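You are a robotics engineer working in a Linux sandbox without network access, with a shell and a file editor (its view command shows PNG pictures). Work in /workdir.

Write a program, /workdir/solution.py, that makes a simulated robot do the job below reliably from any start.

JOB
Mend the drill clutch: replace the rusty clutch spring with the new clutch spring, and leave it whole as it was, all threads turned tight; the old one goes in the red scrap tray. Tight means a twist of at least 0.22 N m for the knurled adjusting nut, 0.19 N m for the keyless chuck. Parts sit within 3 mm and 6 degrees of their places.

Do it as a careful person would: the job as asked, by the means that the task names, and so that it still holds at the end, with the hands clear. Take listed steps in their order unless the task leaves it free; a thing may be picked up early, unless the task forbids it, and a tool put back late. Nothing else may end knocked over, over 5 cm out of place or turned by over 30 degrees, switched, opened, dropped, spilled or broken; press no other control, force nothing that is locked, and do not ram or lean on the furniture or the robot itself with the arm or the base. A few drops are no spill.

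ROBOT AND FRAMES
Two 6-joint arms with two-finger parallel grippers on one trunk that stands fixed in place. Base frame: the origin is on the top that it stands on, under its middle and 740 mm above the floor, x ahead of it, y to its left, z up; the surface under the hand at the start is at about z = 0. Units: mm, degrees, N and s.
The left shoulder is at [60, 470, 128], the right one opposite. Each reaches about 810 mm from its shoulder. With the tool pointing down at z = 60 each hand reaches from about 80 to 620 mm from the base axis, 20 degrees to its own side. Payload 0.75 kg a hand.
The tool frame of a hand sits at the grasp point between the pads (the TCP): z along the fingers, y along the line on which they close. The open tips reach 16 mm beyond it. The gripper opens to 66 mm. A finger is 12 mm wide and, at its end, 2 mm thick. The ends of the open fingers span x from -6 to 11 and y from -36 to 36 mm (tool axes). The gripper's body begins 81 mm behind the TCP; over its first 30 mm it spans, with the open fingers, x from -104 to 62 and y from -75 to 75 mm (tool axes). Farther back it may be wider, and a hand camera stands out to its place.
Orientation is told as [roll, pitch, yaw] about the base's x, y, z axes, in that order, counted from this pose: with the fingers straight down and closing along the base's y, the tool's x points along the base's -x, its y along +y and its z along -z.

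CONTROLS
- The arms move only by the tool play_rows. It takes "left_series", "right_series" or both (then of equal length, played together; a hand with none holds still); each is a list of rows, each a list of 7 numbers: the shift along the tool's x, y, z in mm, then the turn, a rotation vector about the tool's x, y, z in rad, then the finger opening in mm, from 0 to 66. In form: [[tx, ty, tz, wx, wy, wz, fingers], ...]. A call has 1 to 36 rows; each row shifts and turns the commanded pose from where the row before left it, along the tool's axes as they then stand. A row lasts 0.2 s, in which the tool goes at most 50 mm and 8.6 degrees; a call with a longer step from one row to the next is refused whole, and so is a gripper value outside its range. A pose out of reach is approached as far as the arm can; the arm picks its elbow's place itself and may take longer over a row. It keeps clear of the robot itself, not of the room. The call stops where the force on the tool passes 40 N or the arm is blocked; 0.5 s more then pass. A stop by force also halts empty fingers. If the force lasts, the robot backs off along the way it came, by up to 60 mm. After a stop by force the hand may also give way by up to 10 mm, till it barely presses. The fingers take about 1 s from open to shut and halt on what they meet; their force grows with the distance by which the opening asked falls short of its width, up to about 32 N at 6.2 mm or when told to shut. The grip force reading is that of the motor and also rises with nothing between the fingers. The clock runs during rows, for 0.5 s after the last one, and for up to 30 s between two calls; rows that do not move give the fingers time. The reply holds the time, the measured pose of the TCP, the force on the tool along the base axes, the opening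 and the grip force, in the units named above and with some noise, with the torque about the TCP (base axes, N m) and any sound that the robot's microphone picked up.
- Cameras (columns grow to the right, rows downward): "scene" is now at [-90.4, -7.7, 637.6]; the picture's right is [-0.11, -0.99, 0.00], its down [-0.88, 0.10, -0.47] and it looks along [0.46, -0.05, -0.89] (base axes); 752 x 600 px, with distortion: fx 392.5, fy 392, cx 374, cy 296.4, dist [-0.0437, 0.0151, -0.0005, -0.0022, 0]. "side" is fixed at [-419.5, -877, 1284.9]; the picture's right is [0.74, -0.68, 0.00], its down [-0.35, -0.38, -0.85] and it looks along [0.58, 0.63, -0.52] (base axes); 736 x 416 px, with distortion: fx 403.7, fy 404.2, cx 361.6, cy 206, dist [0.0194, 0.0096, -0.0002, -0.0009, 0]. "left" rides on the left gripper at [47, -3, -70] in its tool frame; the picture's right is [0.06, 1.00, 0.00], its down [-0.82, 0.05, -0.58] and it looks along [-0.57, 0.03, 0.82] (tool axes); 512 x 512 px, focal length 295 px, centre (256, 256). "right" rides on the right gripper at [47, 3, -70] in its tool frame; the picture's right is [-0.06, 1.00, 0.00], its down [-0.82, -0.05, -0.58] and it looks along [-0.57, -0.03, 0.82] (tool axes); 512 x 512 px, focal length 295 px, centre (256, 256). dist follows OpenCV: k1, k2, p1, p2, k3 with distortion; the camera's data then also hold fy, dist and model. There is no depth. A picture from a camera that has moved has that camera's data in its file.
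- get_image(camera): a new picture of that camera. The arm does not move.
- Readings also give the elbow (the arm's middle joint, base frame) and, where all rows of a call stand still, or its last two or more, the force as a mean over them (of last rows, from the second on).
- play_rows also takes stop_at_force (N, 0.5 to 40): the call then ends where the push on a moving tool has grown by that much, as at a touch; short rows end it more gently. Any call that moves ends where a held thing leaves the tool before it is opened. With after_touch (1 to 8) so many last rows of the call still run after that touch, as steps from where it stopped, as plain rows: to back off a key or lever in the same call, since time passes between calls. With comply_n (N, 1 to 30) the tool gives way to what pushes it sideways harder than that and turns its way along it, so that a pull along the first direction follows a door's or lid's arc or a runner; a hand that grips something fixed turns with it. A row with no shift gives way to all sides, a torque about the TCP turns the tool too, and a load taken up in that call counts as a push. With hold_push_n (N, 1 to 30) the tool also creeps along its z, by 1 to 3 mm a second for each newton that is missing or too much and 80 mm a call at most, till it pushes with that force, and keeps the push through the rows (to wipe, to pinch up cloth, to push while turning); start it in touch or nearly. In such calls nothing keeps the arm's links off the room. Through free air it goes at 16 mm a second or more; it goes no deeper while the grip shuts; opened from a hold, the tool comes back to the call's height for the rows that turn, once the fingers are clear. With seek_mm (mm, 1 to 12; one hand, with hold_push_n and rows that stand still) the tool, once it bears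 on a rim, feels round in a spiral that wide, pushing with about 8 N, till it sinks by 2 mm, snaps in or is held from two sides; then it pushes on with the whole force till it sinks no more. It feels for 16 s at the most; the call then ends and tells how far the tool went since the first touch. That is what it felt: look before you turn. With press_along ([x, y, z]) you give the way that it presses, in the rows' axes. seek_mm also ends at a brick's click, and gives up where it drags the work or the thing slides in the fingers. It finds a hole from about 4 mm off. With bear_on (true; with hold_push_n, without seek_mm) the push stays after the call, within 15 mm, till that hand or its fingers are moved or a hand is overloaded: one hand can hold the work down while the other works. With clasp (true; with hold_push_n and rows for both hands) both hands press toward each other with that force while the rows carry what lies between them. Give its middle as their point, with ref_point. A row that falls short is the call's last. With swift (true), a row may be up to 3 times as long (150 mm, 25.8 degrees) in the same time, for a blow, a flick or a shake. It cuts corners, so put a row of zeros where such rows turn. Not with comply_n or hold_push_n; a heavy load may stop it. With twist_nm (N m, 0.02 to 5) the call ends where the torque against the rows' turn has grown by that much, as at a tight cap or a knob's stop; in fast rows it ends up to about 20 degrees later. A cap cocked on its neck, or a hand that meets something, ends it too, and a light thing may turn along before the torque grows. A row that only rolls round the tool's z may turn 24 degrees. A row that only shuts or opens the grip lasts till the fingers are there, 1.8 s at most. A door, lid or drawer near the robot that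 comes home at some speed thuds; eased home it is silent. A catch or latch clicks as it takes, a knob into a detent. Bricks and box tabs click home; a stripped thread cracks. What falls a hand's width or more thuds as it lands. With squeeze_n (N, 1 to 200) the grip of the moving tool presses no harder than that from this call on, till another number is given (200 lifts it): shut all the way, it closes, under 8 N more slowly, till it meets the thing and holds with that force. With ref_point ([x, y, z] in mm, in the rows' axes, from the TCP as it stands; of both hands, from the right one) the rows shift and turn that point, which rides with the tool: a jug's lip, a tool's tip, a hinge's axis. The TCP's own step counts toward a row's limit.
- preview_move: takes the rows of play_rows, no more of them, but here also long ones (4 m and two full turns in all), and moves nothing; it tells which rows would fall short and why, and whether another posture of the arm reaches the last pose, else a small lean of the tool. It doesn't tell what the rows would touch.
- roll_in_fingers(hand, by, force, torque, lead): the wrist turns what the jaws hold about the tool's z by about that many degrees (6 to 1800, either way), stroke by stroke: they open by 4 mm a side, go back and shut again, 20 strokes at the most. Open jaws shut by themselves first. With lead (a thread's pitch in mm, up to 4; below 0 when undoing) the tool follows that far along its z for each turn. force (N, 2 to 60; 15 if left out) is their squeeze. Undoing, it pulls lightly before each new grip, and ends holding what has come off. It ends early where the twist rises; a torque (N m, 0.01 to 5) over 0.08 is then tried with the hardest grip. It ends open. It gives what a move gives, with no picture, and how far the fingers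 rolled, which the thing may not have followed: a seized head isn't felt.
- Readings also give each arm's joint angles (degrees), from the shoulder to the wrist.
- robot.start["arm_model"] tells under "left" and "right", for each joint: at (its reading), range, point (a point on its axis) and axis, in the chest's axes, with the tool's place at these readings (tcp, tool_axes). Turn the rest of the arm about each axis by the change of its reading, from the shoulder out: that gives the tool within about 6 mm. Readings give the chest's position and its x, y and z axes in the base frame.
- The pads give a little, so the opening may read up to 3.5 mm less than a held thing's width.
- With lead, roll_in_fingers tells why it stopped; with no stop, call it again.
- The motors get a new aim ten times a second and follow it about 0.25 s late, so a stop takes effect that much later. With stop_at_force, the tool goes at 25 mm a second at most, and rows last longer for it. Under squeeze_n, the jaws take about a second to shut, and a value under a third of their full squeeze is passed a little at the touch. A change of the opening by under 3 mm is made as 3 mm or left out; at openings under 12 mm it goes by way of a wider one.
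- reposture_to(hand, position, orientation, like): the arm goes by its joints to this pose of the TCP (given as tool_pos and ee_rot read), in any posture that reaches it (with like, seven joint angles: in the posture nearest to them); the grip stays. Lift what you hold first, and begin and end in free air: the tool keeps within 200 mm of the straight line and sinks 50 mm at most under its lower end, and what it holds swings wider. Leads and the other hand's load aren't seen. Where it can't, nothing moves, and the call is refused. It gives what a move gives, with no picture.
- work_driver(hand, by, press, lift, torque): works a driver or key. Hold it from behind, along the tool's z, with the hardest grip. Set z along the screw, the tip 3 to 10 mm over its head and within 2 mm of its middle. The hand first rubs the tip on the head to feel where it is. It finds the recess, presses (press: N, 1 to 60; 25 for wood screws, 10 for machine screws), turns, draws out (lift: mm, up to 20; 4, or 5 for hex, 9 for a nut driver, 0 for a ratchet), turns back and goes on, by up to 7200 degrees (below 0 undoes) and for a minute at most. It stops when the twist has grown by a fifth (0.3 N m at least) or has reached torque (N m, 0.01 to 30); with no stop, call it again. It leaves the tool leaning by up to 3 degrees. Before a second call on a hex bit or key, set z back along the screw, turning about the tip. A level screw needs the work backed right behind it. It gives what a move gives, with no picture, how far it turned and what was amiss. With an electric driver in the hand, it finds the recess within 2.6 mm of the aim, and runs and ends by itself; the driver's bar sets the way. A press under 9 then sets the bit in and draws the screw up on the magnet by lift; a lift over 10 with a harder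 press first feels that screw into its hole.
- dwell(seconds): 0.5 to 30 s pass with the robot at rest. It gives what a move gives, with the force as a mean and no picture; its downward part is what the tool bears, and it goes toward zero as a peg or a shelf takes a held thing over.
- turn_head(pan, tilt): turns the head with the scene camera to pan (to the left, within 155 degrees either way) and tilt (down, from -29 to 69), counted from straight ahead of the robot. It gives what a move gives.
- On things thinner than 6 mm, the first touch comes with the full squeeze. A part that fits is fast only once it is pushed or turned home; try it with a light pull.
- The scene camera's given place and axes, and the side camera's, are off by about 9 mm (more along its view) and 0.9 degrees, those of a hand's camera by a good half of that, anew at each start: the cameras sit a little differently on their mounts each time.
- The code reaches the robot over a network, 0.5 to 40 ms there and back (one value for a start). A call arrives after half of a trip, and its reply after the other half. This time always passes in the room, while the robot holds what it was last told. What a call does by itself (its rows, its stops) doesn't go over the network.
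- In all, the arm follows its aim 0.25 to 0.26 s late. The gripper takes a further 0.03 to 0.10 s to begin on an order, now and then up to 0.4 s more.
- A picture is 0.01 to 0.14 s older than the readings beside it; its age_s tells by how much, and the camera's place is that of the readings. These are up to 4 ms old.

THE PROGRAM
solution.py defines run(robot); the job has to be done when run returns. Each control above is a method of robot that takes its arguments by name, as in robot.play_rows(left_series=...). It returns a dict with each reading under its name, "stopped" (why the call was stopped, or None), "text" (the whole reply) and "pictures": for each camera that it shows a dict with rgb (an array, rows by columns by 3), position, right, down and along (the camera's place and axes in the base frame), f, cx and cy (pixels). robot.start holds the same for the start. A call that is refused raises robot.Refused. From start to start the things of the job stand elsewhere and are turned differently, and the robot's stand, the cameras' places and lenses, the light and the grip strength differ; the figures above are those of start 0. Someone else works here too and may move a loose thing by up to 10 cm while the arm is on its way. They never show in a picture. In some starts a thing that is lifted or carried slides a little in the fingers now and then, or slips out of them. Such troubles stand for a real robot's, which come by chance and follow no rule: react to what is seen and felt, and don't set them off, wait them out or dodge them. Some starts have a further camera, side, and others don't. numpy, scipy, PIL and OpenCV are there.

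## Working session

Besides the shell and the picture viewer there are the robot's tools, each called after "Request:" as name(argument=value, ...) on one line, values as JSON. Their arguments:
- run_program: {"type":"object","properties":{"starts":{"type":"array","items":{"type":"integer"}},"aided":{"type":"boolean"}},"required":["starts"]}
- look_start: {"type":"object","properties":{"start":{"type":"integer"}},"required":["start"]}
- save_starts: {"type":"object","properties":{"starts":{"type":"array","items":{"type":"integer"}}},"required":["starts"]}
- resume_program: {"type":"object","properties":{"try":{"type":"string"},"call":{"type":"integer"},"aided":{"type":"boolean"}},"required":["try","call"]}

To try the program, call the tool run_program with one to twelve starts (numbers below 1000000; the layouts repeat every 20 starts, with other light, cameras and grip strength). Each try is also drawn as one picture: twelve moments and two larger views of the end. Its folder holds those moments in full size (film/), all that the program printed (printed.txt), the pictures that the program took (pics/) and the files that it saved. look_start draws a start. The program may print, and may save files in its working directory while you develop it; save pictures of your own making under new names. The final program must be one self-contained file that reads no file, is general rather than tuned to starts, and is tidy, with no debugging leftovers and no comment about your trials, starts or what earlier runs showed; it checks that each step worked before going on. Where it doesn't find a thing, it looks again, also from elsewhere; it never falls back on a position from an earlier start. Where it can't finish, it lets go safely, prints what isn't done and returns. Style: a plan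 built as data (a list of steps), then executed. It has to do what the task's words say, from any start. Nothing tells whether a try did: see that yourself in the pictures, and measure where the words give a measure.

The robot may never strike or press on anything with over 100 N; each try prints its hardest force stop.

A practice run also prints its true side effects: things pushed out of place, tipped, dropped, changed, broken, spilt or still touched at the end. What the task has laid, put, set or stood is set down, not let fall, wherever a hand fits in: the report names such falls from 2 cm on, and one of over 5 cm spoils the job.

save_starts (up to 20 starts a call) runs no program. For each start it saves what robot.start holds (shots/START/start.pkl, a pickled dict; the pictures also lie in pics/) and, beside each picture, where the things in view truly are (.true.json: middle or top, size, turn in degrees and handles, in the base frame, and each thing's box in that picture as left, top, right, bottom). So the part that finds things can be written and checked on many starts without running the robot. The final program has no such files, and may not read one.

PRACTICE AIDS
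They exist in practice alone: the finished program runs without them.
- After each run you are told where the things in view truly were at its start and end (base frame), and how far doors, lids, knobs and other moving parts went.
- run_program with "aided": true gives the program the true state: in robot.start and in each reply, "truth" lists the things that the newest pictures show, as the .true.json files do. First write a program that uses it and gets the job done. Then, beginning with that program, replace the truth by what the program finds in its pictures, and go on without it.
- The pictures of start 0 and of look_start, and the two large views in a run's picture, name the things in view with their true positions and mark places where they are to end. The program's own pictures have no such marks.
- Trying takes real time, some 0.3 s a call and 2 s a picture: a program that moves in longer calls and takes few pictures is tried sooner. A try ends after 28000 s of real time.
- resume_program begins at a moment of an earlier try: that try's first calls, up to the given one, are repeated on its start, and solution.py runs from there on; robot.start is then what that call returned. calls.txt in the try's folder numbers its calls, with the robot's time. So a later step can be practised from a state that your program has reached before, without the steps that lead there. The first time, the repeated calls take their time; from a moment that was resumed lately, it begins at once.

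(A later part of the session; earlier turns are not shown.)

```bash
cd /workdir && cat src/f_job.py
```

```text
# ---------------------------------------------------------------- handling

STROKE_END = 160.0
TURNING_PAD = 1.0
WRIST_FRICTION = 0.13  # N m that a twist reading may owe to the wrist itself
CLEAR_OF_SPINDLE = SPINDLE_TOP + 8
ROLLS = range(-165, 166, 15)
LEANS = range(-40, 51, 10)  # as far as the hand can lean next to the bench
ASKEW = 10.0  # the tilt from which a part has to be gripped on its level diameter


def grips(arm, part):
    return -4.5 < arm.width - 2 * part.radius < 2


def close_on(cell, arm, part):
    arm.fingers(0, squeeze_n=part.squeeze)
    if not grips(arm, part):
        if arm.width < 2 * part.radius:
            cell.lose(part)
        raise Mishap(f'the fingers missed the {part.name}')


def take_hold(cell, arm, part):
    """Note that the part between the shut fingers now goes with the hand."""
    place = cell.places.pop(part)
    arm.spin = heading(place) - heading(arm.tool)
    arm.part, arm.hold = part, inverse(arm.tool) @ place @ turn('z', -arm.spin)
    arm.hold = shift(arm.hold[0, 3], 0, arm.hold[2, 3]) @ turn('y', arm.slant) @ pose(FINGERS_DOWN)


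def let_go(cell, arm, foot, tipped=0.0):
    """Open the fingers, and note how the part is left."""
    part = arm.part
    cell.places[part] = (shift(*foot) @ turn('z', heading(arm.tool)) @ part.resting(tipped)
                         @ turn('z', arm.spin))
    arm.part = None
    arm.fingers(part.opening)


def see_hold(arm):
    """See how the part sits in the fingers, since it may have slid; returns the picture."""
    part = arm.part
    if not grips(arm, part):
        raise Mishap(f'the {part.name} slipped out')
    picture = arm.look()
    guess, quality, found = inverse(arm.mount) @ arm.hold, 0.0, None
    for drop, slack in part.slides:
        fit = fit_part(picture, part, guess @ shift(z=-drop), slack)
        note('hold?', round(fit[0], 2)) #DEV
        if found is None or fit[0] > quality + 0.04:
            quality, found = fit
    change = step_between(arm.hold, arm.mount @ found) #DEV
    note('hold', part.name, round(quality, 2), (arm.mount @ found)[:3, 3], 'change', change[:3], np.degrees(change[4]), lambda: show(picture, part, found)) #DEV
    arm.hold_seen = quality >= GOOD_MATCH
    if arm.hold_seen:
        arm.hold = arm.mount @ found
        arm.hold[1, 3] = 0
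    return picture


def check_hold(arm):
    picture = see_hold(arm)
    if not arm.hold_seen:
        raise Mishap(f'the {arm.part.name} is not seen upright in the fingers')
    return picture


def hangs_low(arm):
    """Whether the held part has slid so far that the fingers have little of it left."""
    tips = (FINGERTIPS[2] - arm.hold[2, 3]) / arm.hold[2, 2]
    return arm.part.height - tips < 0.55 * (arm.part.height - arm.part.tips)


# On the spindle

def see_on_spindle(cell, arm, part):
    """Check a part on the spindle; tells whether it is at its noted height, else corrects that."""
    foot = cell.position(part)[2]
    slack = max(8, part.entered - part.seat + 3)
    quality, seen = cell.match(arm.look(), part, 2, slack)
    if quality < GOOD_MATCH:
        cell.lose(part)
        raise Mishap(f'the {part.name} is not seen on the spindle')
    height = max(seen[2], part.seat)
    if abs(height - foot) > part.vagueness:
        cell.move_record(part, cell.axis(height))
    return abs(height - foot) <= part.vagueness


def reach_down(cell, arm, part, lean=0.0, pad=3.0):
    """Put the open fingers around a part on the spindle."""
    def at(z):
        return arm.hand_pose(cell.axis(z), 0, lean, pad)

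    arm.fingers(part.opening)
    if apart(apply(arm.tool, FINGERTIPS), cell.axis(0)) > 8:
        cell.travel(arm, at(cell.top + 14))
        arm.look()
        arm.settle(at(cell.top + 14), 1.5, 5)
    arm.move(at(cell.position(part)[2] + part.spindle_tips), pace=12)
    see_on_spindle(cell, arm, part)
    arm.settle(at(cell.position(part)[2] + part.spindle_tips))


def take_off(cell, part, destination):
    """Grip a part that is not screwed on, and draw it up the spindle till it is clear."""
    arm, lean = cell.carrier(cell.axis(CLEAR_OF_SPINDLE + part.tips), *destination)
    cell.use(arm)
    reach_down(cell, arm, part, lean)
    close_on(cell, arm, part)
    foot = cell.position(part)
    take_hold(cell, arm, part)
    if part.pitch:
        arm.roll_to(arm.goal[5] + 30)
    roll = heading(arm.tool) - arm.azimuth(foot)
    for height in [foot[2] + 12] * bool(part.pitch) + [CLEAR_OF_SPINDLE + 4]:
        arm.move(arm.carry_pose(arm.upright(cell.axis(height), roll)), pace=6)
        if apply(arm.tool, arm.point)[2] < (foot[2] + height) / 2 - 1:
            arm.relax()
            let_go(cell, arm, foot)
            raise Mishap(f'the {part.name} does not come off')
    check_hold(arm)
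    if hangs_low(arm):
        lay_on_spindle(cell, arm, roll)
        raise Mishap(f'the {part.name} slid in the fingers')
    return arm


def turn_over(cell, arm):
    """Put aside a part that slides past its thread since a fall, noting that it is on its head."""
    part = arm.part
    if part in cell.tumbled and not part.telltales:
        put_aside(cell, arm)
        cell.places[part] = cell.places[part] @ part.turned_over


def lay_on_spindle(cell, arm, roll):
    """Lower the held part from above the spindle till it rests, let go, and see that it stays."""
    def at(z):
        return arm.carry_pose(arm.upright(cell.axis(z), roll))

    part = arm.part
    for _ in range(2):
        arm.settle(at(CLEAR_OF_SPINDLE), height=3)
        check_hold(arm)
        arm.settle(at(CLEAR_OF_SPINDLE), height=3)
        arm.move(at(part.entered + 6), pace=6)
        arm.settle(at(part.entered + 6), height=3, tries=2)
        for push, depth in (2, 2), (5, 5 if part in cell.tumbled else 2):
            arm.move(at(part.entered - depth), pace=4, push=push)
            above = apply(arm.tool, arm.point)[2] - part.entered
            if above < 2.5 and not part.pitch:
                break
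        if above < 2.5 and (above > -4 or not part.pitch):
            break
        arm.move(at(CLEAR_OF_SPINDLE + 4), pace=6)
    else:
        if above < 0:
            turn_over(cell, arm)
        raise Mishap(f'the {part.name} did not find its place on the spindle')
    arm.relax()
    let_go(cell, arm, cell.axis(part.entered))
    if not see_on_spindle(cell, arm, part):
        raise Mishap(f'the {part.name} does not lie in its place on the spindle')
    if not part.pitch:
        rise = part.entered + part.tips + 2 - apply(arm.tool, FINGERTIPS)[2]
        arm.move(shift(z=max(rise, 0)) @ arm.tool)
        close_on(cell, arm, part)
        arm.fingers(part.opening)


def regrip(cell, arm, part, angle):
    """Turn the open hand back around a part on the spindle, and grip it again."""
    arm.fingers(part.opening)
    tips = cell.axis(cell.position(part)[2] + part.spindle_tips)
    arm.get_in_step()
    arm.goal = arm.joints_for(arm.hand_pose(tips, arm.joints[5] + arm.model[5], pad=0))
    if arm.roll_to(angle):
        raise Mishap(f'the open hand met something at the {part.name}')
    arm.settle(arm.hand_pose(tips, angle + arm.model[5], pad=TURNING_PAD), 1.5, 3, 2)
    close_on(cell, arm, part)


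def turn_part(cell, arm, part, degrees, **options):
    """Turn a gripped part off (above 0) or on, following its thread; returns why it stopped."""
    begin, foot = arm.joints[5], cell.position(part)[2]

    def foot_after(angle):
        return np.clip(foot + part.pitch * angle / 360, part.seat, part.entered)

    stop = arm.roll_to(arm.goal[5] + degrees, foot_after(degrees) - foot, **options)
    cell.move_record(part, cell.axis(foot_after(arm.joints[5] - begin)))
    if not grips(arm, part):
        raise Mishap(f'the fingers slid off the {part.name}')
    return stop


def tighten(cell, arm, part, degrees):
    """Turn on in small steps, by about so much; tells whether the twist got well above tight."""
    firm = 0
    while degrees > 0 or (arm.twist > 0.2 and degrees > -60):
        if arm.goal[5] < -STROKE_END:
            regrip(cell, arm, part, 0)
        step = 5 if arm.twist < 0.2 else 1.5
        turn_part(cell, arm, part, -step, push=2)
        degrees -= step
        firm += arm.twist > part.tight + WRIST_FRICTION
        if firm >= 6 or arm.twist > part.tight + 2 * WRIST_FRICTION:
            return True
    return False


def run_down(cell, arm, part):
    """Screw a part on, in long strokes till it is near its seat; tells whether it got tight."""
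    for _ in range(20):
        regrip(cell, arm, part, STROKE_END)
        free = 360 * (cell.position(part)[2] - part.seat) / part.pitch - 25
        stop = turn_part(cell, arm, part, -np.clip(free, 0, 2 * STROKE_END), push=2, twist_nm=0.45)
        if free < 2 * STROKE_END:
            return tighten(cell, arm, part, 480)
        if stop and tighten(cell, arm, part, 30):
            return True
    return False


# On the bench

def tipping(place):
    """How far a part is tipped about its level y axis, either way."""
    return np.degrees(np.arctan2(np.cross(place[:3, 1], UP) @ place[:3, 2], place[2, 2]))


def carrying_leans(arm, destination):
    """The leans of a grip with which an arm can take a part to where it is to go."""
    least = max(map(arm.lean_for, destination), default=0)
    return least, min(max(least, 32), LEANS[-1])


def can_carry(arm, destination):
    least, most = carrying_leans(arm, destination)
    return arm.hold_seen and least - 6 < arm.slant < most + 6


def ways_to_lift(arm, part, place, destination):
    """Grips on a part that stands; those that serve for carrying it on are cheaper."""
    tips = apply(place, part.tips * UP)
    least, most = carrying_leans(arm, destination)
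    return [Way(0.05 * abs(roll) + 0.4 * abs(lean) + 25 * (not least <= lean <= most)
                + 0.01 * apart(tips, arm.foot), arm, arm.hand_pose(tips, roll, lean), place)
            for roll, lean in product(ROLLS, {min(least, most), *range(-24, 41, 8)})]


def ways_to_right(arm, part, place):
    """Grips across a part that is tipped over, the cheaper the more upright they can get it."""
    middle = apply(place, part.middle)
    ground = at_height(middle, apply(place, part.body.vertices)[:, 2].min())
    toward = bearing(place[:3, 2]) - arm.azimuth(middle)
    stances = [(wrap(toward), fall(place)), (wrap(toward + 180), -fall(place))]
    if fall(place) > 180 - ASKEW:
        stances = product(ROLLS, [180])
    heights = {max(middle[2] - 8, ground[2] + 2): 0, middle[2] + 1: 15}
    return [Way(cost + 0.05 * abs(roll) + 0.02 * apart(middle, arm.foot) + 0.1 * abs(lean)
                + 4 * np.abs(wrap(lean + tipped - np.array(LEANS))).min().round(-1),
                arm, arm.hand_pose(at_height(middle, z), roll, lean),
                arm.upright(ground, roll) @ part.resting(tipped))
            for (roll, tipped), lean, (z, cost) in product(stances, LEANS, heights.items())]


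def hover(cell, part, destination):
    """Choose how to grip a loose part, and bring the open hand over it till the view agrees."""
    for last in False, False, False, True:
        place = cell.places[part]
        way = cell.roomiest(part, [way for arm in cell.arms for way in (
            ways_to_lift(arm, part, place, destination) if fall(place) < ASKEW
            else ways_to_right(arm, part, place))])
        cell.use(way.arm)
        way.arm.fingers(WIDE_OPEN)
        top = apply(place, part.body.vertices)[:, 2].max()
        cell.travel(way.arm, shift(z=top + 25 - apply(way.tool, FINGERTIPS)[2]) @ way.tool)
        _, cell.places[part] = cell.spot_part(way.arm.look(), part, cell.middle(part), 24)
        moved = cell.middle(part) - apply(place, part.middle)
        if (last or place[:3, 2] @ cell.places[part][:3, 2] > 0.985) and apart(moved, 0) < 15:
            cell.places[part] = shift(*moved) @ way.place
            return way
    raise Mishap(f'it is not clear how the {part.name} lies')


def close_in(cell, arm, part, grip):
    """Come down around a loose part, checking its place all the way, and lift it a little."""
    def around(z):
        return shift(z=z) @ cell.places[part] @ grip

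    def has_moved(level, vertical):
        quality, seen = cell.match(arm.look(), part, level, vertical)
        if quality < GOOD_MATCH:
            raise Mishap(f'the {part.name} is no longer where it was')
        moved = apart(seen, cell.position(part)) > 2.5
        cell.move_record(part, seen)
        return moved

    top = apply(cell.places[part], part.body.vertices)[:, 2].max()
    depth = top - apply(around(0), FINGERTIPS)[2]
    arm.fingers(part.opening)
    for _ in range(3):
        arm.settle(around(depth + 10), 1.5, 5)
        if not has_moved(10, 0):
            break
    arm.move(around(2), pace=10)
    has_moved(6, 2)
    arm.settle(around(0), 1.0)
    close_on(cell, arm, part)
    take_hold(cell, arm, part)
    arm.move(shift(z=25) @ arm.tool, pace=10)
    check_hold(arm)


def pick_up(cell, part, destination):
    """Pick a loose part up; one that has fallen over or lies badly is first stood near by."""
    for _ in range(6):
        cell.find(part, cell.carrier(cell.middle(part), *destination)[0])
        way = hover(cell, part, destination)
        arm, place = way.arm, cell.places[part]
        close_in(cell, arm, part, inverse(way.place) @ way.tool)
        if fall(place) < 1 and hangs_low(arm):
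            cell.failed.append(way)
            set_down(cell, arm, shift(*place[:3, 3]) @ turn('z', heading(arm.tool)))
        elif fall(place) < 1 and can_carry(arm, destination):
            return arm
        else:
            put_aside(cell, arm)
    raise Mishap(f'the {part.name} was not got into a good grip')


def set_down(cell, arm, place):
    """Lower the held part till it rests at a pose, let go and come up."""
    part, target = arm.part, arm.carry_pose(place)
    overhang = apply(place, part.body.vertices)[:, 2].min() - arm.underside(target)
    target = shift(z=max(overhang - 1, 0)) @ target
    arm.move(shift(z=8) @ target, pace=12)
    for push in 2, 5:
        arm.move(shift(z=-1) @ target, pace=4, push=push)
        if arm.miss(target)[2] < 2:
            break
    if not grips(arm, part) or arm.miss(target)[2] > 8:
        raise Mishap(f'the {part.name} did not come down to its place')
    arm.relax()
    middle = apply(arm.tool @ arm.hold, part.middle)
    let_go(cell, arm, at_height(middle, cell.floor(middle)), tipping(place))
    arm.move(shift(z=part.height + 20) @ arm.tool, pace=15)
    if fall(place) < 1:
        quality, seen = cell.match(arm.look(), part, 8, 0)
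        if quality < GOOD_MATCH:
            raise Mishap(f'the {part.name} does not stand where it was put')
        cell.move_record(part, seen)


def put_aside(cell, arm):
    """Set the held part down on a free place of the bench, as upright as the hand can get it."""
    part, ways = arm.part, []
    tilts = sorted(wrap(arm.slant - np.array(LEANS)), key=abs)[:3]
    if LEANS[0] < arm.slant < LEANS[-1]:
        tilts[0] = 0
    for (cost, spot), roll, tipped in product(cell.free_spots(arm), range(-90, 91, 30), tilts):
        place = arm.upright(spot, roll) @ part.resting(tipped)
        awkwardness = 0.05 * abs(roll) + 4 * abs(tipped)
        ways.append(Way(cost + awkwardness, arm, arm.carry_pose(place), place))
    way = cell.roomiest(part, ways)
    spot = at_height(apply(way.place, part.middle), 0)
    cell.travel(arm, shift(z=45) @ way.tool)
    if see_hold(arm).share('not green', spot + circle(part.radius + 12, 0)) > 0.45:
        cell.bare[apart(BENCH, spot) < 50] = False
        raise Mishap(f'the place for the {part.name} is no longer free')
    set_down(cell, arm, way.place)


def fetch(cell, part, *destination):
    """The arm that holds a part fit for its destination, after taking it from wherever it is."""
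    arm = cell.holder(part)
    if arm and not can_carry(arm, destination):
        put_aside(cell, arm)
    take = take_off if cell.on_spindle(part) else pick_up
    return cell.holder(part) or take(cell, part, destination)


# ---------------------------------------------------------------- the steps

def survey(cell):
    """Find the drill and the trays, and note where the parts are to be expected."""
    for arm in cell.arms:
        for other in cell.arms:
            if other is not arm:
                cell.rest(other)
        cell.explore(arm)
    able = [arm for arm in cell.arms if arm.calibrated]
    if not able or any(tray not in cell.places for tray in TRAYS):
        raise Mishap('the drill and both trays were not found')
    cell.worker = min(able, key=lambda arm: apart(arm.foot, cell.axis(0)))
    for part in OLD_SPRING, NUT, COLLAR, CHUCK:
        cell.places[part] = cell.drill @ shift(z=part.seat)
    cell.places[NEW_SPRING] = shift(*at_height(cell.position(SPARES_TRAY), TRAY_FLOOR))


def unscrew(cell, part):
    """Undo a threaded part, and lift it off."""
    arm = cell.worker
    if cell.on_spindle(part):
        cell.use(arm)
        reach_down(cell, arm, part, pad=TURNING_PAD)
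        turns = (part.entered - cell.position(part)[2]) / part.pitch
        for _ in range(max(1, int(turns * 180 / STROKE_END + 1))):
            regrip(cell, arm, part, -STROKE_END)
            if turn_part(cell, arm, part, 2 * STROKE_END):
                raise Mishap(f'the {part.name} does not turn')
        arm.fingers(part.opening)
        arm.roll_to(0)
    fetch(cell, part)


def park(cell, part):
    """Stand a part on a free place of the bench."""
    put_aside(cell, fetch(cell, part))


def scrap(cell, part):
    """Lay a part in the middle of the scrap tray."""
    def middle():
        return at_height(cell.position(SCRAP_TRAY), TRAY_FLOOR)

    arm = fetch(cell, part, cell.position(SCRAP_TRAY))
    if not any(cell.spot_tray(picture, SCRAP_TRAY, LOOSE_THING_RANGE * (1 + count // 2))
               for count, picture in enumerate(cell.views(arm, cell.position(SCRAP_TRAY)))):
        raise Failure('the scrap tray was not found')
    places = {roll: arm.upright(middle(), roll) for roll in ROLLS}
    way = cell.roomiest(part, [Way(0.05 * abs(roll), arm, arm.carry_pose(place), place)
                               for roll, place in places.items()])
    for height in 70, 35:
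        cell.travel(arm, arm.carry_pose(pose(way.place[:3, :3], middle() + height * UP)))
        score, place = fit_tray(check_hold(arm), SCRAP_TRAY, cell.places[SCRAP_TRAY])
        note('tray close', score, place[:2, 3], wrap(heading(place))) #DEV
        if score < 0.65 or apart(place[:3, 3], cell.position(SCRAP_TRAY)) > 15:
            raise Mishap('the scrap tray is no longer where it was')
        cell.places[SCRAP_TRAY] = place
    set_down(cell, arm, pose(way.place[:3, :3], middle()))


def put_on(cell, part):
    """Lower a part onto the spindle, and leave it lying loose there."""
    arm = fetch(cell, part, cell.axis(CLEAR_OF_SPINDLE + part.tips))
    above = cell.axis(CLEAR_OF_SPINDLE)
    roll = wrap(heading(cell.drill) - arm.spin - arm.azimuth(above))
    if part is not COLLAR or not arm.can_take(arm.carry_pose(arm.upright(above, roll))):
        roll = 0
    cell.travel(arm, arm.carry_pose(arm.upright(above + 6 * UP, roll)))
    check_hold(arm)
    lay_on_spindle(cell, arm, roll)


def screw_on(cell, part):
    """Run a threaded part down to its seat, and tighten it."""
    if not cell.on_spindle(part):
        put_on(cell, part)
    arm = cell.worker
    cell.use(arm)
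    reach_down(cell, arm, part, pad=TURNING_PAD)
    tight = run_down(cell, arm, part)
    arm.fingers(part.opening)
    arm.roll_to(0)
    if not tight:
        put_on(cell, part)
        raise Mishap(f'the {part.name} had not caught its thread')
    cell.move_record(part, cell.axis(part.seat))
    if not see_on_spindle(cell, arm, part):
        raise Mishap(f'the {part.name} is tight but not on its seat')


def snap_on(cell, part):
    """Press a part that lies loose on its seat till it snaps home."""
    if not cell.on_spindle(part):
        put_on(cell, part)
    arm = cell.worker
    cell.use(arm)
    reach_down(cell, arm, part)
    cell.heard = ''
    close_on(cell, arm, part)
    gripped = arm.tool
    for push in range(12, 40, 4):
        arm.move(gripped, push=push)
        if 'snap' in cell.heard:
            break
    arm.relax()
    arm.fingers(part.opening)
    if 'snap' not in cell.heard:
        raise Mishap(f'the {part.name} did not snap home')
    cell.move_record(part, cell.axis(part.seat))


def withdraw(cell):
    """Put down whatever is still held, and take both hands away."""
    for arm in cell.arms:
        if arm.part is not None:
            put_aside(cell, arm)
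    for arm in cell.arms:
        cell.rest(arm)


PLAN = [
    ('find the drill and the trays', survey),
    ('unscrew the chuck', unscrew, CHUCK),
    ('set the chuck aside', park, CHUCK),
    ('pull the collar off and set it aside', park, COLLAR),
    ('unscrew the adjusting nut', unscrew, NUT),
    ('set the nut aside', park, NUT),
    ('put the rusty spring in the scrap tray', scrap, OLD_SPRING),
    ('put the new spring on', put_on, NEW_SPRING),
    ('put the nut on', put_on, NUT),
    ('screw the nut tight', screw_on, NUT),
    ('put the collar on', put_on, COLLAR),
    ('press the collar home', snap_on, COLLAR),
    ('put the chuck on', put_on, CHUCK),
    ('screw the chuck tight', screw_on, CHUCK),
    ('clear the hands', withdraw),
]
ATTEMPTS = 9


def recover(cell):
    """After a mishap, free the hands, and see whether a part that slipped out is on the spindle."""
    for arm in cell.arms:
        part, foot = arm.part, apply(arm.tool, arm.point)
        if part is not None and not grips(arm, part):
            let_go(cell, arm, cell.axis(part.entered))
            cell.tumbled.add(part)
            if apart(foot, cell.axis(0)) > 15 or cell.match(arm.look(), part, 3, 8)[0] < GOOD_MATCH:
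                cell.move_record(part, at_height(foot, 0))
        if arm.part is None:
            arm.fingers(WIDE_OPEN)


def perform(cell, step, *arguments):
    cell.failed = []
    for _ in range(ATTEMPTS):
        cell.chosen = []
        try:
            return step(cell, *arguments)
        except Mishap as mishap:
            print(f'Setback: {mishap}.')
            note('MISHAP', mishap) #DEV
            cell.failed += cell.chosen[-1:]
            recover(cell)
    raise Failure('it went wrong again and again')


def run(robot):
    cell = Cell(robot)
    for index, (title, *step) in enumerate(PLAN):
        note('=====', title) #DEV
        try:
            perform(cell, *step)
        except Failure as failure:
            print(f'Could not {title}: {failure}.')
            print('Not done: ' + '; '.join(entry[0] for entry in PLAN[index:-1]) + '.')
            try:
                recover(cell)
                perform(cell, withdraw)
            except Failure as second:
                print(f'Could not clear the hands: {second}.')
            return
    print('The new spring is in, the drill is whole and tight, and the old spring is scrapped.')
```

```bash
cd /workdir && cat src/d_arm.py
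```

```text
# ---------------------------------------------------------------- the arms

MOVING_JOINTS = [0, 1, 3, 4, 5, 6]
FINGERTIPS = np.array([0.0, 0.0, 16.0])
STRETCH = 598.0  # the longest useful distance from shoulder to wrist
ELBOW_LIMIT, ROLL_LIMIT = 148.0, 172.0
WRIST_LIMITS = np.array([110, 121])
STIFFNESS = np.array([3000, 3700, 3500, 3000, 4000, np.inf])  # N mm per degree

# The arm model's unknowns: joint offsets, the shoulder's place and lean, the camera's mount.
MODEL_SPREAD = np.r_[7, 2, 2, 5, 2, 3, 70, 70, 4, np.radians([0.6, 0.6, 0.3]),
                     4, 4, 7, np.radians([0.6] * 3)]


class Arm:
    """One arm: its true pose as calibrated from pictures, and moves that allow for its play."""

    def __init__(self, cell, side):
        start, sign = cell.robot.start, 1 if side == 'left' else -1
        model = start['arm_model'][side]
        chest = from_axes(start['chest axes'], start['chest position'])
        self.cell, self.side = cell, side
        self.pivots = apply(chest, np.array(model['point'])[MOVING_JOINTS])
        axes = np.array(model['axis'])[MOVING_JOINTS] @ chest[:3, :3].T
        self.signs = np.r_[np.sign(axes[0, 2]), 1, 1, 1, 1, np.sign(axes[5, 2])]
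        self.axes = axes * (self.signs / np.linalg.norm(axes, axis=1))[:, None]
        self.zero = self.signs * np.take(model['at'], MOVING_JOINTS)
        self.zero_tool = chest @ from_axes(model['tool_axes'], model['tcp'])
        self.shoulder = self.pivots[1]
        self.hand_length = np.linalg.norm(self.zero_tool[:3, 3] - self.pivots[4])
        self.design_mount = (shift(47.2, -2.9 * sign, -70.2)
                             @ turn('xyz', [-35.1, 0, 90 - 3.45 * sign]))
        self.model = np.zeros(18)
        self.drill_fixes, self.finger_fixes, self.finger_views = [], [], []
        self.read(start)
        self.goal, self.aim, self.in_step = self.joints, self.joints, False
        self.trim = np.zeros(3)  # what is added to the command to make up for a load
        self.opening = WIDE_OPEN
        self.part = self.hold = None  # what is in the fingers, and its pose in the tool frame
        self.hold_seen = True  # whether the last picture showed that pose
        self.spin = 0.0  # how far that part is turned against the tool

    # Kinematics

    def forward(self, joints):
        """The nominal tool pose, and its Jacobian in the tool's axes per degree."""
        rots = Rotation.from_rotvec(self.axes * np.radians(joints - self.zero)[:, None]).as_matrix()
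        link, axes, pivots = np.eye(4), [], []
        for rot, axis, pivot in zip(rots, self.axes, self.pivots):
            axes.append(link[:3, :3] @ axis)
            pivots.append(apply(link, pivot))
            link = link @ pose(rot, pivot - rot @ pivot)
        tool = link @ self.zero_tool
        rates = np.cross(axes, tool[:3, 3] - pivots) @ tool[:3, :3], axes @ tool[:3, :3]
        return tool, np.radians(np.hstack(rates).T)

    def backward(self, target, seed):
        joints, scale = np.array(seed, float), np.repeat([1, 200], 3)
        for _ in range(40):
            tool, jacobian = self.forward(joints)
            jacobian *= scale[:, None]
            change = np.linalg.solve(jacobian.T @ jacobian + 1e-3 * np.eye(6),
                                     jacobian.T @ (scale * step_between(tool, target)))
            joints += change * min(1, 12 / (np.abs(change).max() + 1e-9))
            if np.abs(change).max() < 1e-3:
                break
        return joints

    @property
    def stand(self):
        return about(self.shoulder, motion(self.model[6:12]))

    @property
    def mount(self):
        return self.design_mount @ motion(self.model[12:])

    @property
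    def tool(self):
        return self.stand @ self.forward(self.joints + self.model[:6])[0]

    @property
    def base(self):
        """The base frame as the readings of this arm have it."""
        return self.stand @ about(self.shoulder, turn('z', self.model[0]))

    @property
    def foot(self):
        """Where the arm stands on the bench."""
        return at_height(apply(self.stand, self.shoulder), 0)

    @property
    def calibrated(self):
        return len(self.drill_fixes) >= 3 and len(self.finger_fixes) > 0

    @property
    def knows_fingers(self):
        """Whether a picture has shown more than the outline of one finger."""
        return any(fix.support > 68 for fix in self.finger_fixes)

    @property
    def point(self):
        """What is steered, in the tool frame: the foot of a held part, else the fingertips."""
        return FINGERTIPS if self.part is None else self.hold[:3, 3]

    def azimuth(self, position):
        return bearing(position - self.foot)

    def station(self, azimuth, radius, z):
        return self.foot + apply(turn('z', azimuth), [radius, 0, z])

    def track(self, first, second):
        """Points of the bench under the arm's way from one place to another."""
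        ends = [(self.azimuth(place), apart(place, self.foot), 0) for place in (first, second)]
        return np.array([self.station(*polar) for polar in np.linspace(*ends, 12)])

    def wrist(self, target):
        return apply(inverse(self.stand) @ target, [0, 0, -self.hand_length])

    def reaches(self, target):
        return np.linalg.norm(self.wrist(target) - self.shoulder) < STRETCH

    def posture(self, target):
        """The joint readings for a tool pose, or None if it is too far or cramps the wrist."""
        if not self.reaches(target):
            return None
        azimuth = self.azimuth(apply(target, self.point))
        seed = [azimuth, 0, 80, 0, 85, wrap(heading(target) - azimuth)]
        joints = self.backward(inverse(self.stand) @ target, seed) - self.model[:6]
        return joints if (np.abs(joints[3:5]) < WRIST_LIMITS).all() else None

    def can_take(self, target):
        """Whether the arm can take a tool pose, with roll to spare and clear of the robot."""
        joints = self.posture(target)
        if joints is None or joints[2] > ELBOW_LIMIT or abs(joints[5]) > ROLL_LIMIT - 4:
            return False
        hand = apply(self.forward(joints)[0], hand_points(0, WIDE_OPEN)[:, :3])
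        return (apart(self.wrist(target), self.shoulder) > 140
                and apart(hand, self.shoulder).min() > 75
                and min(solid.distance(hand).min() for solid in MAST) > 20)

    def underside(self, tool):
        """The height of the lowest point of the hand and its load at a tool pose."""
        points = hand_points(0, WIDE_OPEN)[:, :3]
        if self.part is not None:
            points = np.r_[points, apply(self.hold, self.part.body.vertices)]
        return apply(tool, points)[:, 2].min()

    def upright(self, position, roll=0.0):
        """An upright frame at a position that faces away from the shoulder, but for the roll."""
        return shift(*position) @ turn('z', self.azimuth(position) + roll)

    def hand_pose(self, tips, roll=0.0, lean=0.0, pad=3.0):
        """The tool pose with the fingertips at a place, so far along their pads or lower edges."""
        return (self.upright(tips, roll) @ turn('y', -lean) @ pose(FINGERS_DOWN)
                @ shift(*-FINGERTIPS) @ shift(x=-pad - lean / 8))

    def raised(self, tool, level):
        """A tool pose with its underside at a level; upright and farther out if it is cramped."""
        if self.reaches(tool) and not self.can_take(shift(z=level - self.underside(tool)) @ tool):
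            tips = apply(tool, FINGERTIPS)
            if apart(tips, self.foot) < 240:
                tool = self.hand_pose(self.station(self.azimuth(tips), 240, 0))
        return shift(z=level - self.underside(tool)) @ tool

    def carry_pose(self, place):
        """The tool pose that holds the part at a pose."""
        return place @ inverse(self.hold)

    @property
    def slant(self):
        """The lean of the hand at which the held part is upright."""
        return np.degrees(np.arctan2(-self.hold[0, 2], -self.hold[2, 2]))

    def lean_for(self, tips):
        """The least outward lean with which the fingertips reach a place."""
        return next((lean for lean in range(45) if self.reaches(self.hand_pose(tips, 0, lean))), 90)

    def joints_for(self, target):
        """The joint readings for a tool pose, which leans outward if it is out of reach."""
        point = apply(target, self.point)
        pivot = self.upright(point)
        for lean in np.arange(0, 90, 0.5):
            joints = self.posture(pivot @ turn('y', -lean) @ inverse(pivot) @ target)
            if joints is not None:
                return joints
        raise Mishap(f'the {self.side} arm does not reach {point.round()}')

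    # Calibration

    def calibrate(self):
        """Fit the arm's model to all camera fixes, trusting those from like postures most."""
        def weights(fix, mm, degrees):
            floor = np.diag(np.repeat([mm, np.radians(degrees)], 3) ** -2.0)
            return floor - floor @ np.linalg.solve(fix.information + floor, floor)

        for _ in range(3):
            terms, mount, stand = [], self.mount, self.stand
            for fix in self.finger_fixes:
                terms.append((np.eye(6, 18, 12), step_between(mount, fix.camera),
                              weights(fix, 0.3, 0.2)))
            for joints, fix in self.drill_fixes:
                tool, rates = self.forward(joints + self.model[:6])
                camera = stand @ tool @ mount
                unlike = np.linalg.norm((joints - self.joints) * [1, 1, 0.7, 1, 0.7, 0.15])
                jacobian = np.c_[adjoint(inverse(mount)) @ rates,
                                 adjoint(inverse(camera) @ shift(*self.shoulder)), np.eye(6)]
                terms.append((jacobian, step_between(camera, fix.camera),
                              weights(fix, 0.3 + 0.015 * unlike, 0.07 + 0.003 * unlike)))
            normal, pull = np.diag(MODEL_SPREAD ** -2), -self.model / MODEL_SPREAD ** 2
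            for jacobian, miss, weight in terms:
                weight = weight / np.sqrt(1 + miss @ weight @ miss / 12)
                normal += jacobian.T @ weight @ jacobian
                pull += jacobian.T @ weight @ miss
            self.model += np.linalg.solve(normal, pull)

    def look(self):
        """Take a picture, and learn from the fingers and the drill in it."""
        picture = self.cell.picture(self.side)
        if self.part is None and len(self.finger_views) < (8 if self.knows_fingers else 20):
            self.learn_fingers(picture)
        view = inverse(self.mount)
        picture.blockers = [(FINGER_BODY, view @ np.diag([1, side, 1, 1]) @ shift(y=self.width / 2))
                            for side in (1, -1)]
        if self.part is not None:
            picture.blockers.append((self.part.body, view @ self.hold))
        picture.pose = self.tool @ self.mount
        picture.mask(picture.blockers)
        self.learn_drill(picture)
        picture.pose = self.tool @ self.mount
        del picture.blockers[2:]
        if self.drill_fixes:
            drill = inverse(picture.pose) @ self.cell.drill
            picture.mask([(solid, drill) for solid in (*DRILL[1:], CLUTCH)])
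            self.cell.learn_bench(picture)
        return picture

    def learn_fingers(self, picture):
        """Find the camera's mount anew, as the one that the fingers fit best in all pictures."""
        def fit(view, opening, guess, reaches):
            return fit_camera(view, lambda _: finger_curves(opening), guess, reaches, (4, 0.01))

        self.finger_views.append((picture, self.width))
        guesses = [fit(picture, self.width, self.design_mount @ shift(z=z),
                       (40, 28, 18, 10, 5, 3)).camera for z in (-10, 0, 10)]
        fixes = max(([fit(*view, guess, (5, 3)) for view in self.finger_views]
                     for guess in (self.mount, *guesses)),
                    key=lambda rival: sum(fix.support for fix in rival))
        note('finger fix', [fix.support for fix in fixes]) #DEV
        self.finger_fixes = [fix for fix in fixes if fix.support > 35]
        self.calibrate()

    def learn_drill(self, picture):
        def curves(camera):
            return drill_curves(picture, camera)

        cell = self.cell
        if self.drill_fixes:
            fix = fit_camera(picture, curves, inverse(cell.drill) @ picture.pose,
                             (16, 10, 6, 4, 3) if len(self.drill_fixes) < 4 else (7, 4, 3))
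        else:
            _, rough = search(picture, DRILL_MARKS, BENCH[::2], range(0, 360, 12))
            _, rough = search(picture, DRILL_MARKS, places_near(rough[:3, 3], 24, 6),
                              heading(rough) + np.arange(-12, 13, 4))
            note('rough', _, rough[:3, 3], heading(rough)) #DEV
            fix = fit_camera_widely(picture, curves, inverse(rough) @ picture.pose, 0.03)
        note('drill', fix.support, fix.expected, lambda: None if cell.drill is None else fixerr(self, cell.drill @ fix.camera, picture)) #DEV
        if fix.support > 0.55 * fix.expected + (10 if self.calibrated else 20):
            if cell.drill is None:
                level = turn('z', heading(picture.pose @ inverse(fix.camera)))
                origin = picture.pose[:3, 3] - apply(level, fix.camera[:3, 3])
                cell.drill = shift(*origin[:2]) @ level
            fix.camera = cell.drill @ fix.camera
            self.drill_fixes.append((self.joints, fix))
            self.calibrate()

    # Readings and commands

    def read(self, reply):
        told = turn('xyz', reply[self.side + '_ee_rot']) @ pose(FINGERS_DOWN)
        told[:3, 3] = reply[self.side + '_tool_pos']
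        angles = np.take(reply[self.side + '_joint angles'], MOVING_JOINTS)
        self.joints = self.backward(told, self.signs * angles)
        self.width = reply[self.side + '_width']
        self.twist = reply[self.side + '_torque'][2]

    def send(self, rows, **options):
        """Play rows; returns why they were stopped, or None."""
        for first in range(0, len(rows), 36):
            series = np.array(rows[first:first + 36], float).tolist()
            reply = self.cell.call('play_rows', **{self.side + '_series': series}, **options)
            if reply['stopped'] or 'short by' in reply['text']:
                self.goal, self.in_step = self.joints, False
                return reply['stopped'] or 'out of reach'
        return None

    def command(self, aim):
        """Set the commanded posture outright; rows only add to it, and their errors add up."""
        tool = self.forward(aim)[0]
        angles = Rotation.from_matrix(tool[:3, :3] @ FINGERS_DOWN).as_euler('xyz', degrees=True)
        self.in_step = False
        reply = self.cell.call('reposture_to', hand=self.side, position=tool[:3, 3].tolist(),
                               orientation=angles.tolist(),
                               like=np.insert(self.signs * aim, 2, 0).tolist())
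        if reply['stopped']:
            raise Mishap(f'the {self.side} arm was stopped: {reply["stopped"]}')
        self.aim, self.in_step = aim, True

    def get_in_step(self):
        """Make the commanded posture known again after a stop; back off if that is refused."""
        if not self.in_step:
            self.goal, self.trim = self.joints, np.zeros(3)
            try:
                self.command(self.aim_for(self.goal, self.goal))
            except Mishap:
                back = apply(turn('z', self.azimuth(self.tool[:3, 3])), [-15, 0, 0])
                self.send([[*back @ self.tool[:3, :3], 0, 0, 0, self.opening]] * 2)
                raise

    def aim_for(self, goal, now, push=0.0):
        """The command that brings the sagging, sticking joints to a goal and then pushes down."""
        tool, jacobian = self.forward(goal)
        far = (np.linalg.norm((tool[:3, 3] - self.shoulder)[:2]) - 400) / 100
        droop = np.array([0, -0.88 - 0.25 * far, -0.49 - 0.06 * far, 0, 0.04, 0])
        play = np.array([0.19, 0.74 + 0.19 * far, 0.47, 0.2, 0.25, 0.2])
        lead = play * np.clip((goal - now) / [0.05, 0.1, 0.15, 0.08, 0.3, 0.1], -1, 1)
        load = np.degrees(jacobian[:3].T @ (-push * tool[2, :3])) / STIFFNESS
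        trim = np.linalg.solve(jacobian, np.r_[self.trim @ tool[:3, :3], 0, 0, 0])
        aim = goal + droop + lead + load + trim
        aim[5] = np.clip(aim[5], -ROLL_LIMIT, ROLL_LIMIT)
        return aim

    def rows_to(self, aim):
        """The rows from the present command to a new one."""
        first, last = self.forward(self.aim)[0], self.forward(aim)[0]
        count = int(max(np.linalg.norm(last[:3, 3] - first[:3, 3]) / 45,
                        np.abs(aim - self.aim)[3:].sum() / 8,
                        np.degrees(np.linalg.norm(step_between(first, last)[3:])) / 8)) + 1
        tools = [self.forward(joints)[0] for joints in np.linspace(self.aim, aim, count + 1)]
        self.aim = aim
        return [[*step_between(*pair), self.opening] for pair in zip(tools, tools[1:])]

    def between(self, first, second, share):
        """The joints on the way between two postures, with the tool going round the shoulder."""
        x, y, z = np.transpose([self.forward(joints)[0][:3, 3] - self.shoulder
                                for joints in (first, second)])
        radius, angle, height = np.array([np.hypot(x, y), np.unwrap(np.arctan2(y, x)), z]) @ [
            1 - share, share]
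        joints = first + (second - first) * share
        tool = self.forward(joints)[0]
        tool[:3, 3] = self.shoulder + [radius * np.cos(angle), radius * np.sin(angle), height]
        return self.backward(tool, joints)

    def move(self, *targets, pace=30.0, push=0.0):
        """Go through tool poses at a pace in mm a row."""
        self.get_in_step()
        rows, now = [], self.joints
        for goal in [self.joints_for(target) for target in targets]:
            begin, self.goal = now, goal
            way = self.forward(self.goal)[0][:3, 3] - self.forward(begin)[0][:3, 3]
            count = int(np.linalg.norm(way) / pace) + 1
            for share in np.arange(1, count + 1) / count:
                joints = self.between(begin, self.goal, share)
                rows += self.rows_to(self.aim_for(joints, now, push))
                now = joints
        rows += [[0] * 6 + [self.opening]] * (len(rows) > 2)
        stop = self.send(rows)
        note('move', self.side, len(rows), apply(self.tool, self.point), 'miss', self.miss(targets[-1]), self.goal - self.joints, stop) #DEV
        if stop:
            raise Mishap(f'the {self.side} arm was stopped: {stop}')

    def miss(self, target):
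        return apply(self.tool, self.point) - apply(target, self.point)

    def settle(self, target, within=0.8, height=1.5, tries=4):
        """Correct the pose in free air till the steered point is on its target."""
        self.goal = self.joints_for(target)
        for _ in range(tries):
            self.command(self.aim_for(self.goal, self.joints))
            miss = self.miss(target)
            note('settle', self.side, apply(self.tool, self.point), 'miss', miss, self.goal - self.joints, 'trim', self.trim) #DEV
            if np.hypot(*miss[:2]) < within and abs(miss[2]) < height:
                break
            self.trim = np.clip(self.trim - 0.4 * miss, -4, 4)

    def roll_to(self, angle, rise=0.0, push=0.0, **options):
        """Turn the wrist joint, anticlockwise from above as it grows; returns why it stopped."""
        self.get_in_step()
        rows = self.rows_to(self.aim_for(self.goal, self.goal, push))
        degrees = angle - self.aim[5]
        count = int(abs(degrees) / 21) + 1
        rows += [[0, 0, -rise / count, 0, 0, -np.radians(degrees / count), self.opening]] * count
        rolled = np.r_[self.goal[:5], angle], np.r_[self.aim[:5], angle]
        self.goal, self.aim = (self.backward(self.forward(joints)[0] @ shift(z=-rise), joints)
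                               for joints in rolled)
        stop = self.send(rows, **options)
        note('roll', self.side, angle, round(self.joints[5], 1), apply(self.tool, self.point), self.goal - self.joints, 'w', self.width, 'T', self.twist, stop) #DEV
        return stop

    def relax(self):
        """Stop pressing on anything, without moving."""
        self.get_in_step()
        self.goal = self.joints
        self.send(self.rows_to(self.aim_for(self.goal, self.goal)))

    def fingers(self, opening, **options):
        if opening != self.opening:
            self.opening = opening
            self.send([[0] * 6 + [opening]], **options)
            note('fingers', opening, self.width, apply(self.tool, FINGERTIPS)) #DEV
```

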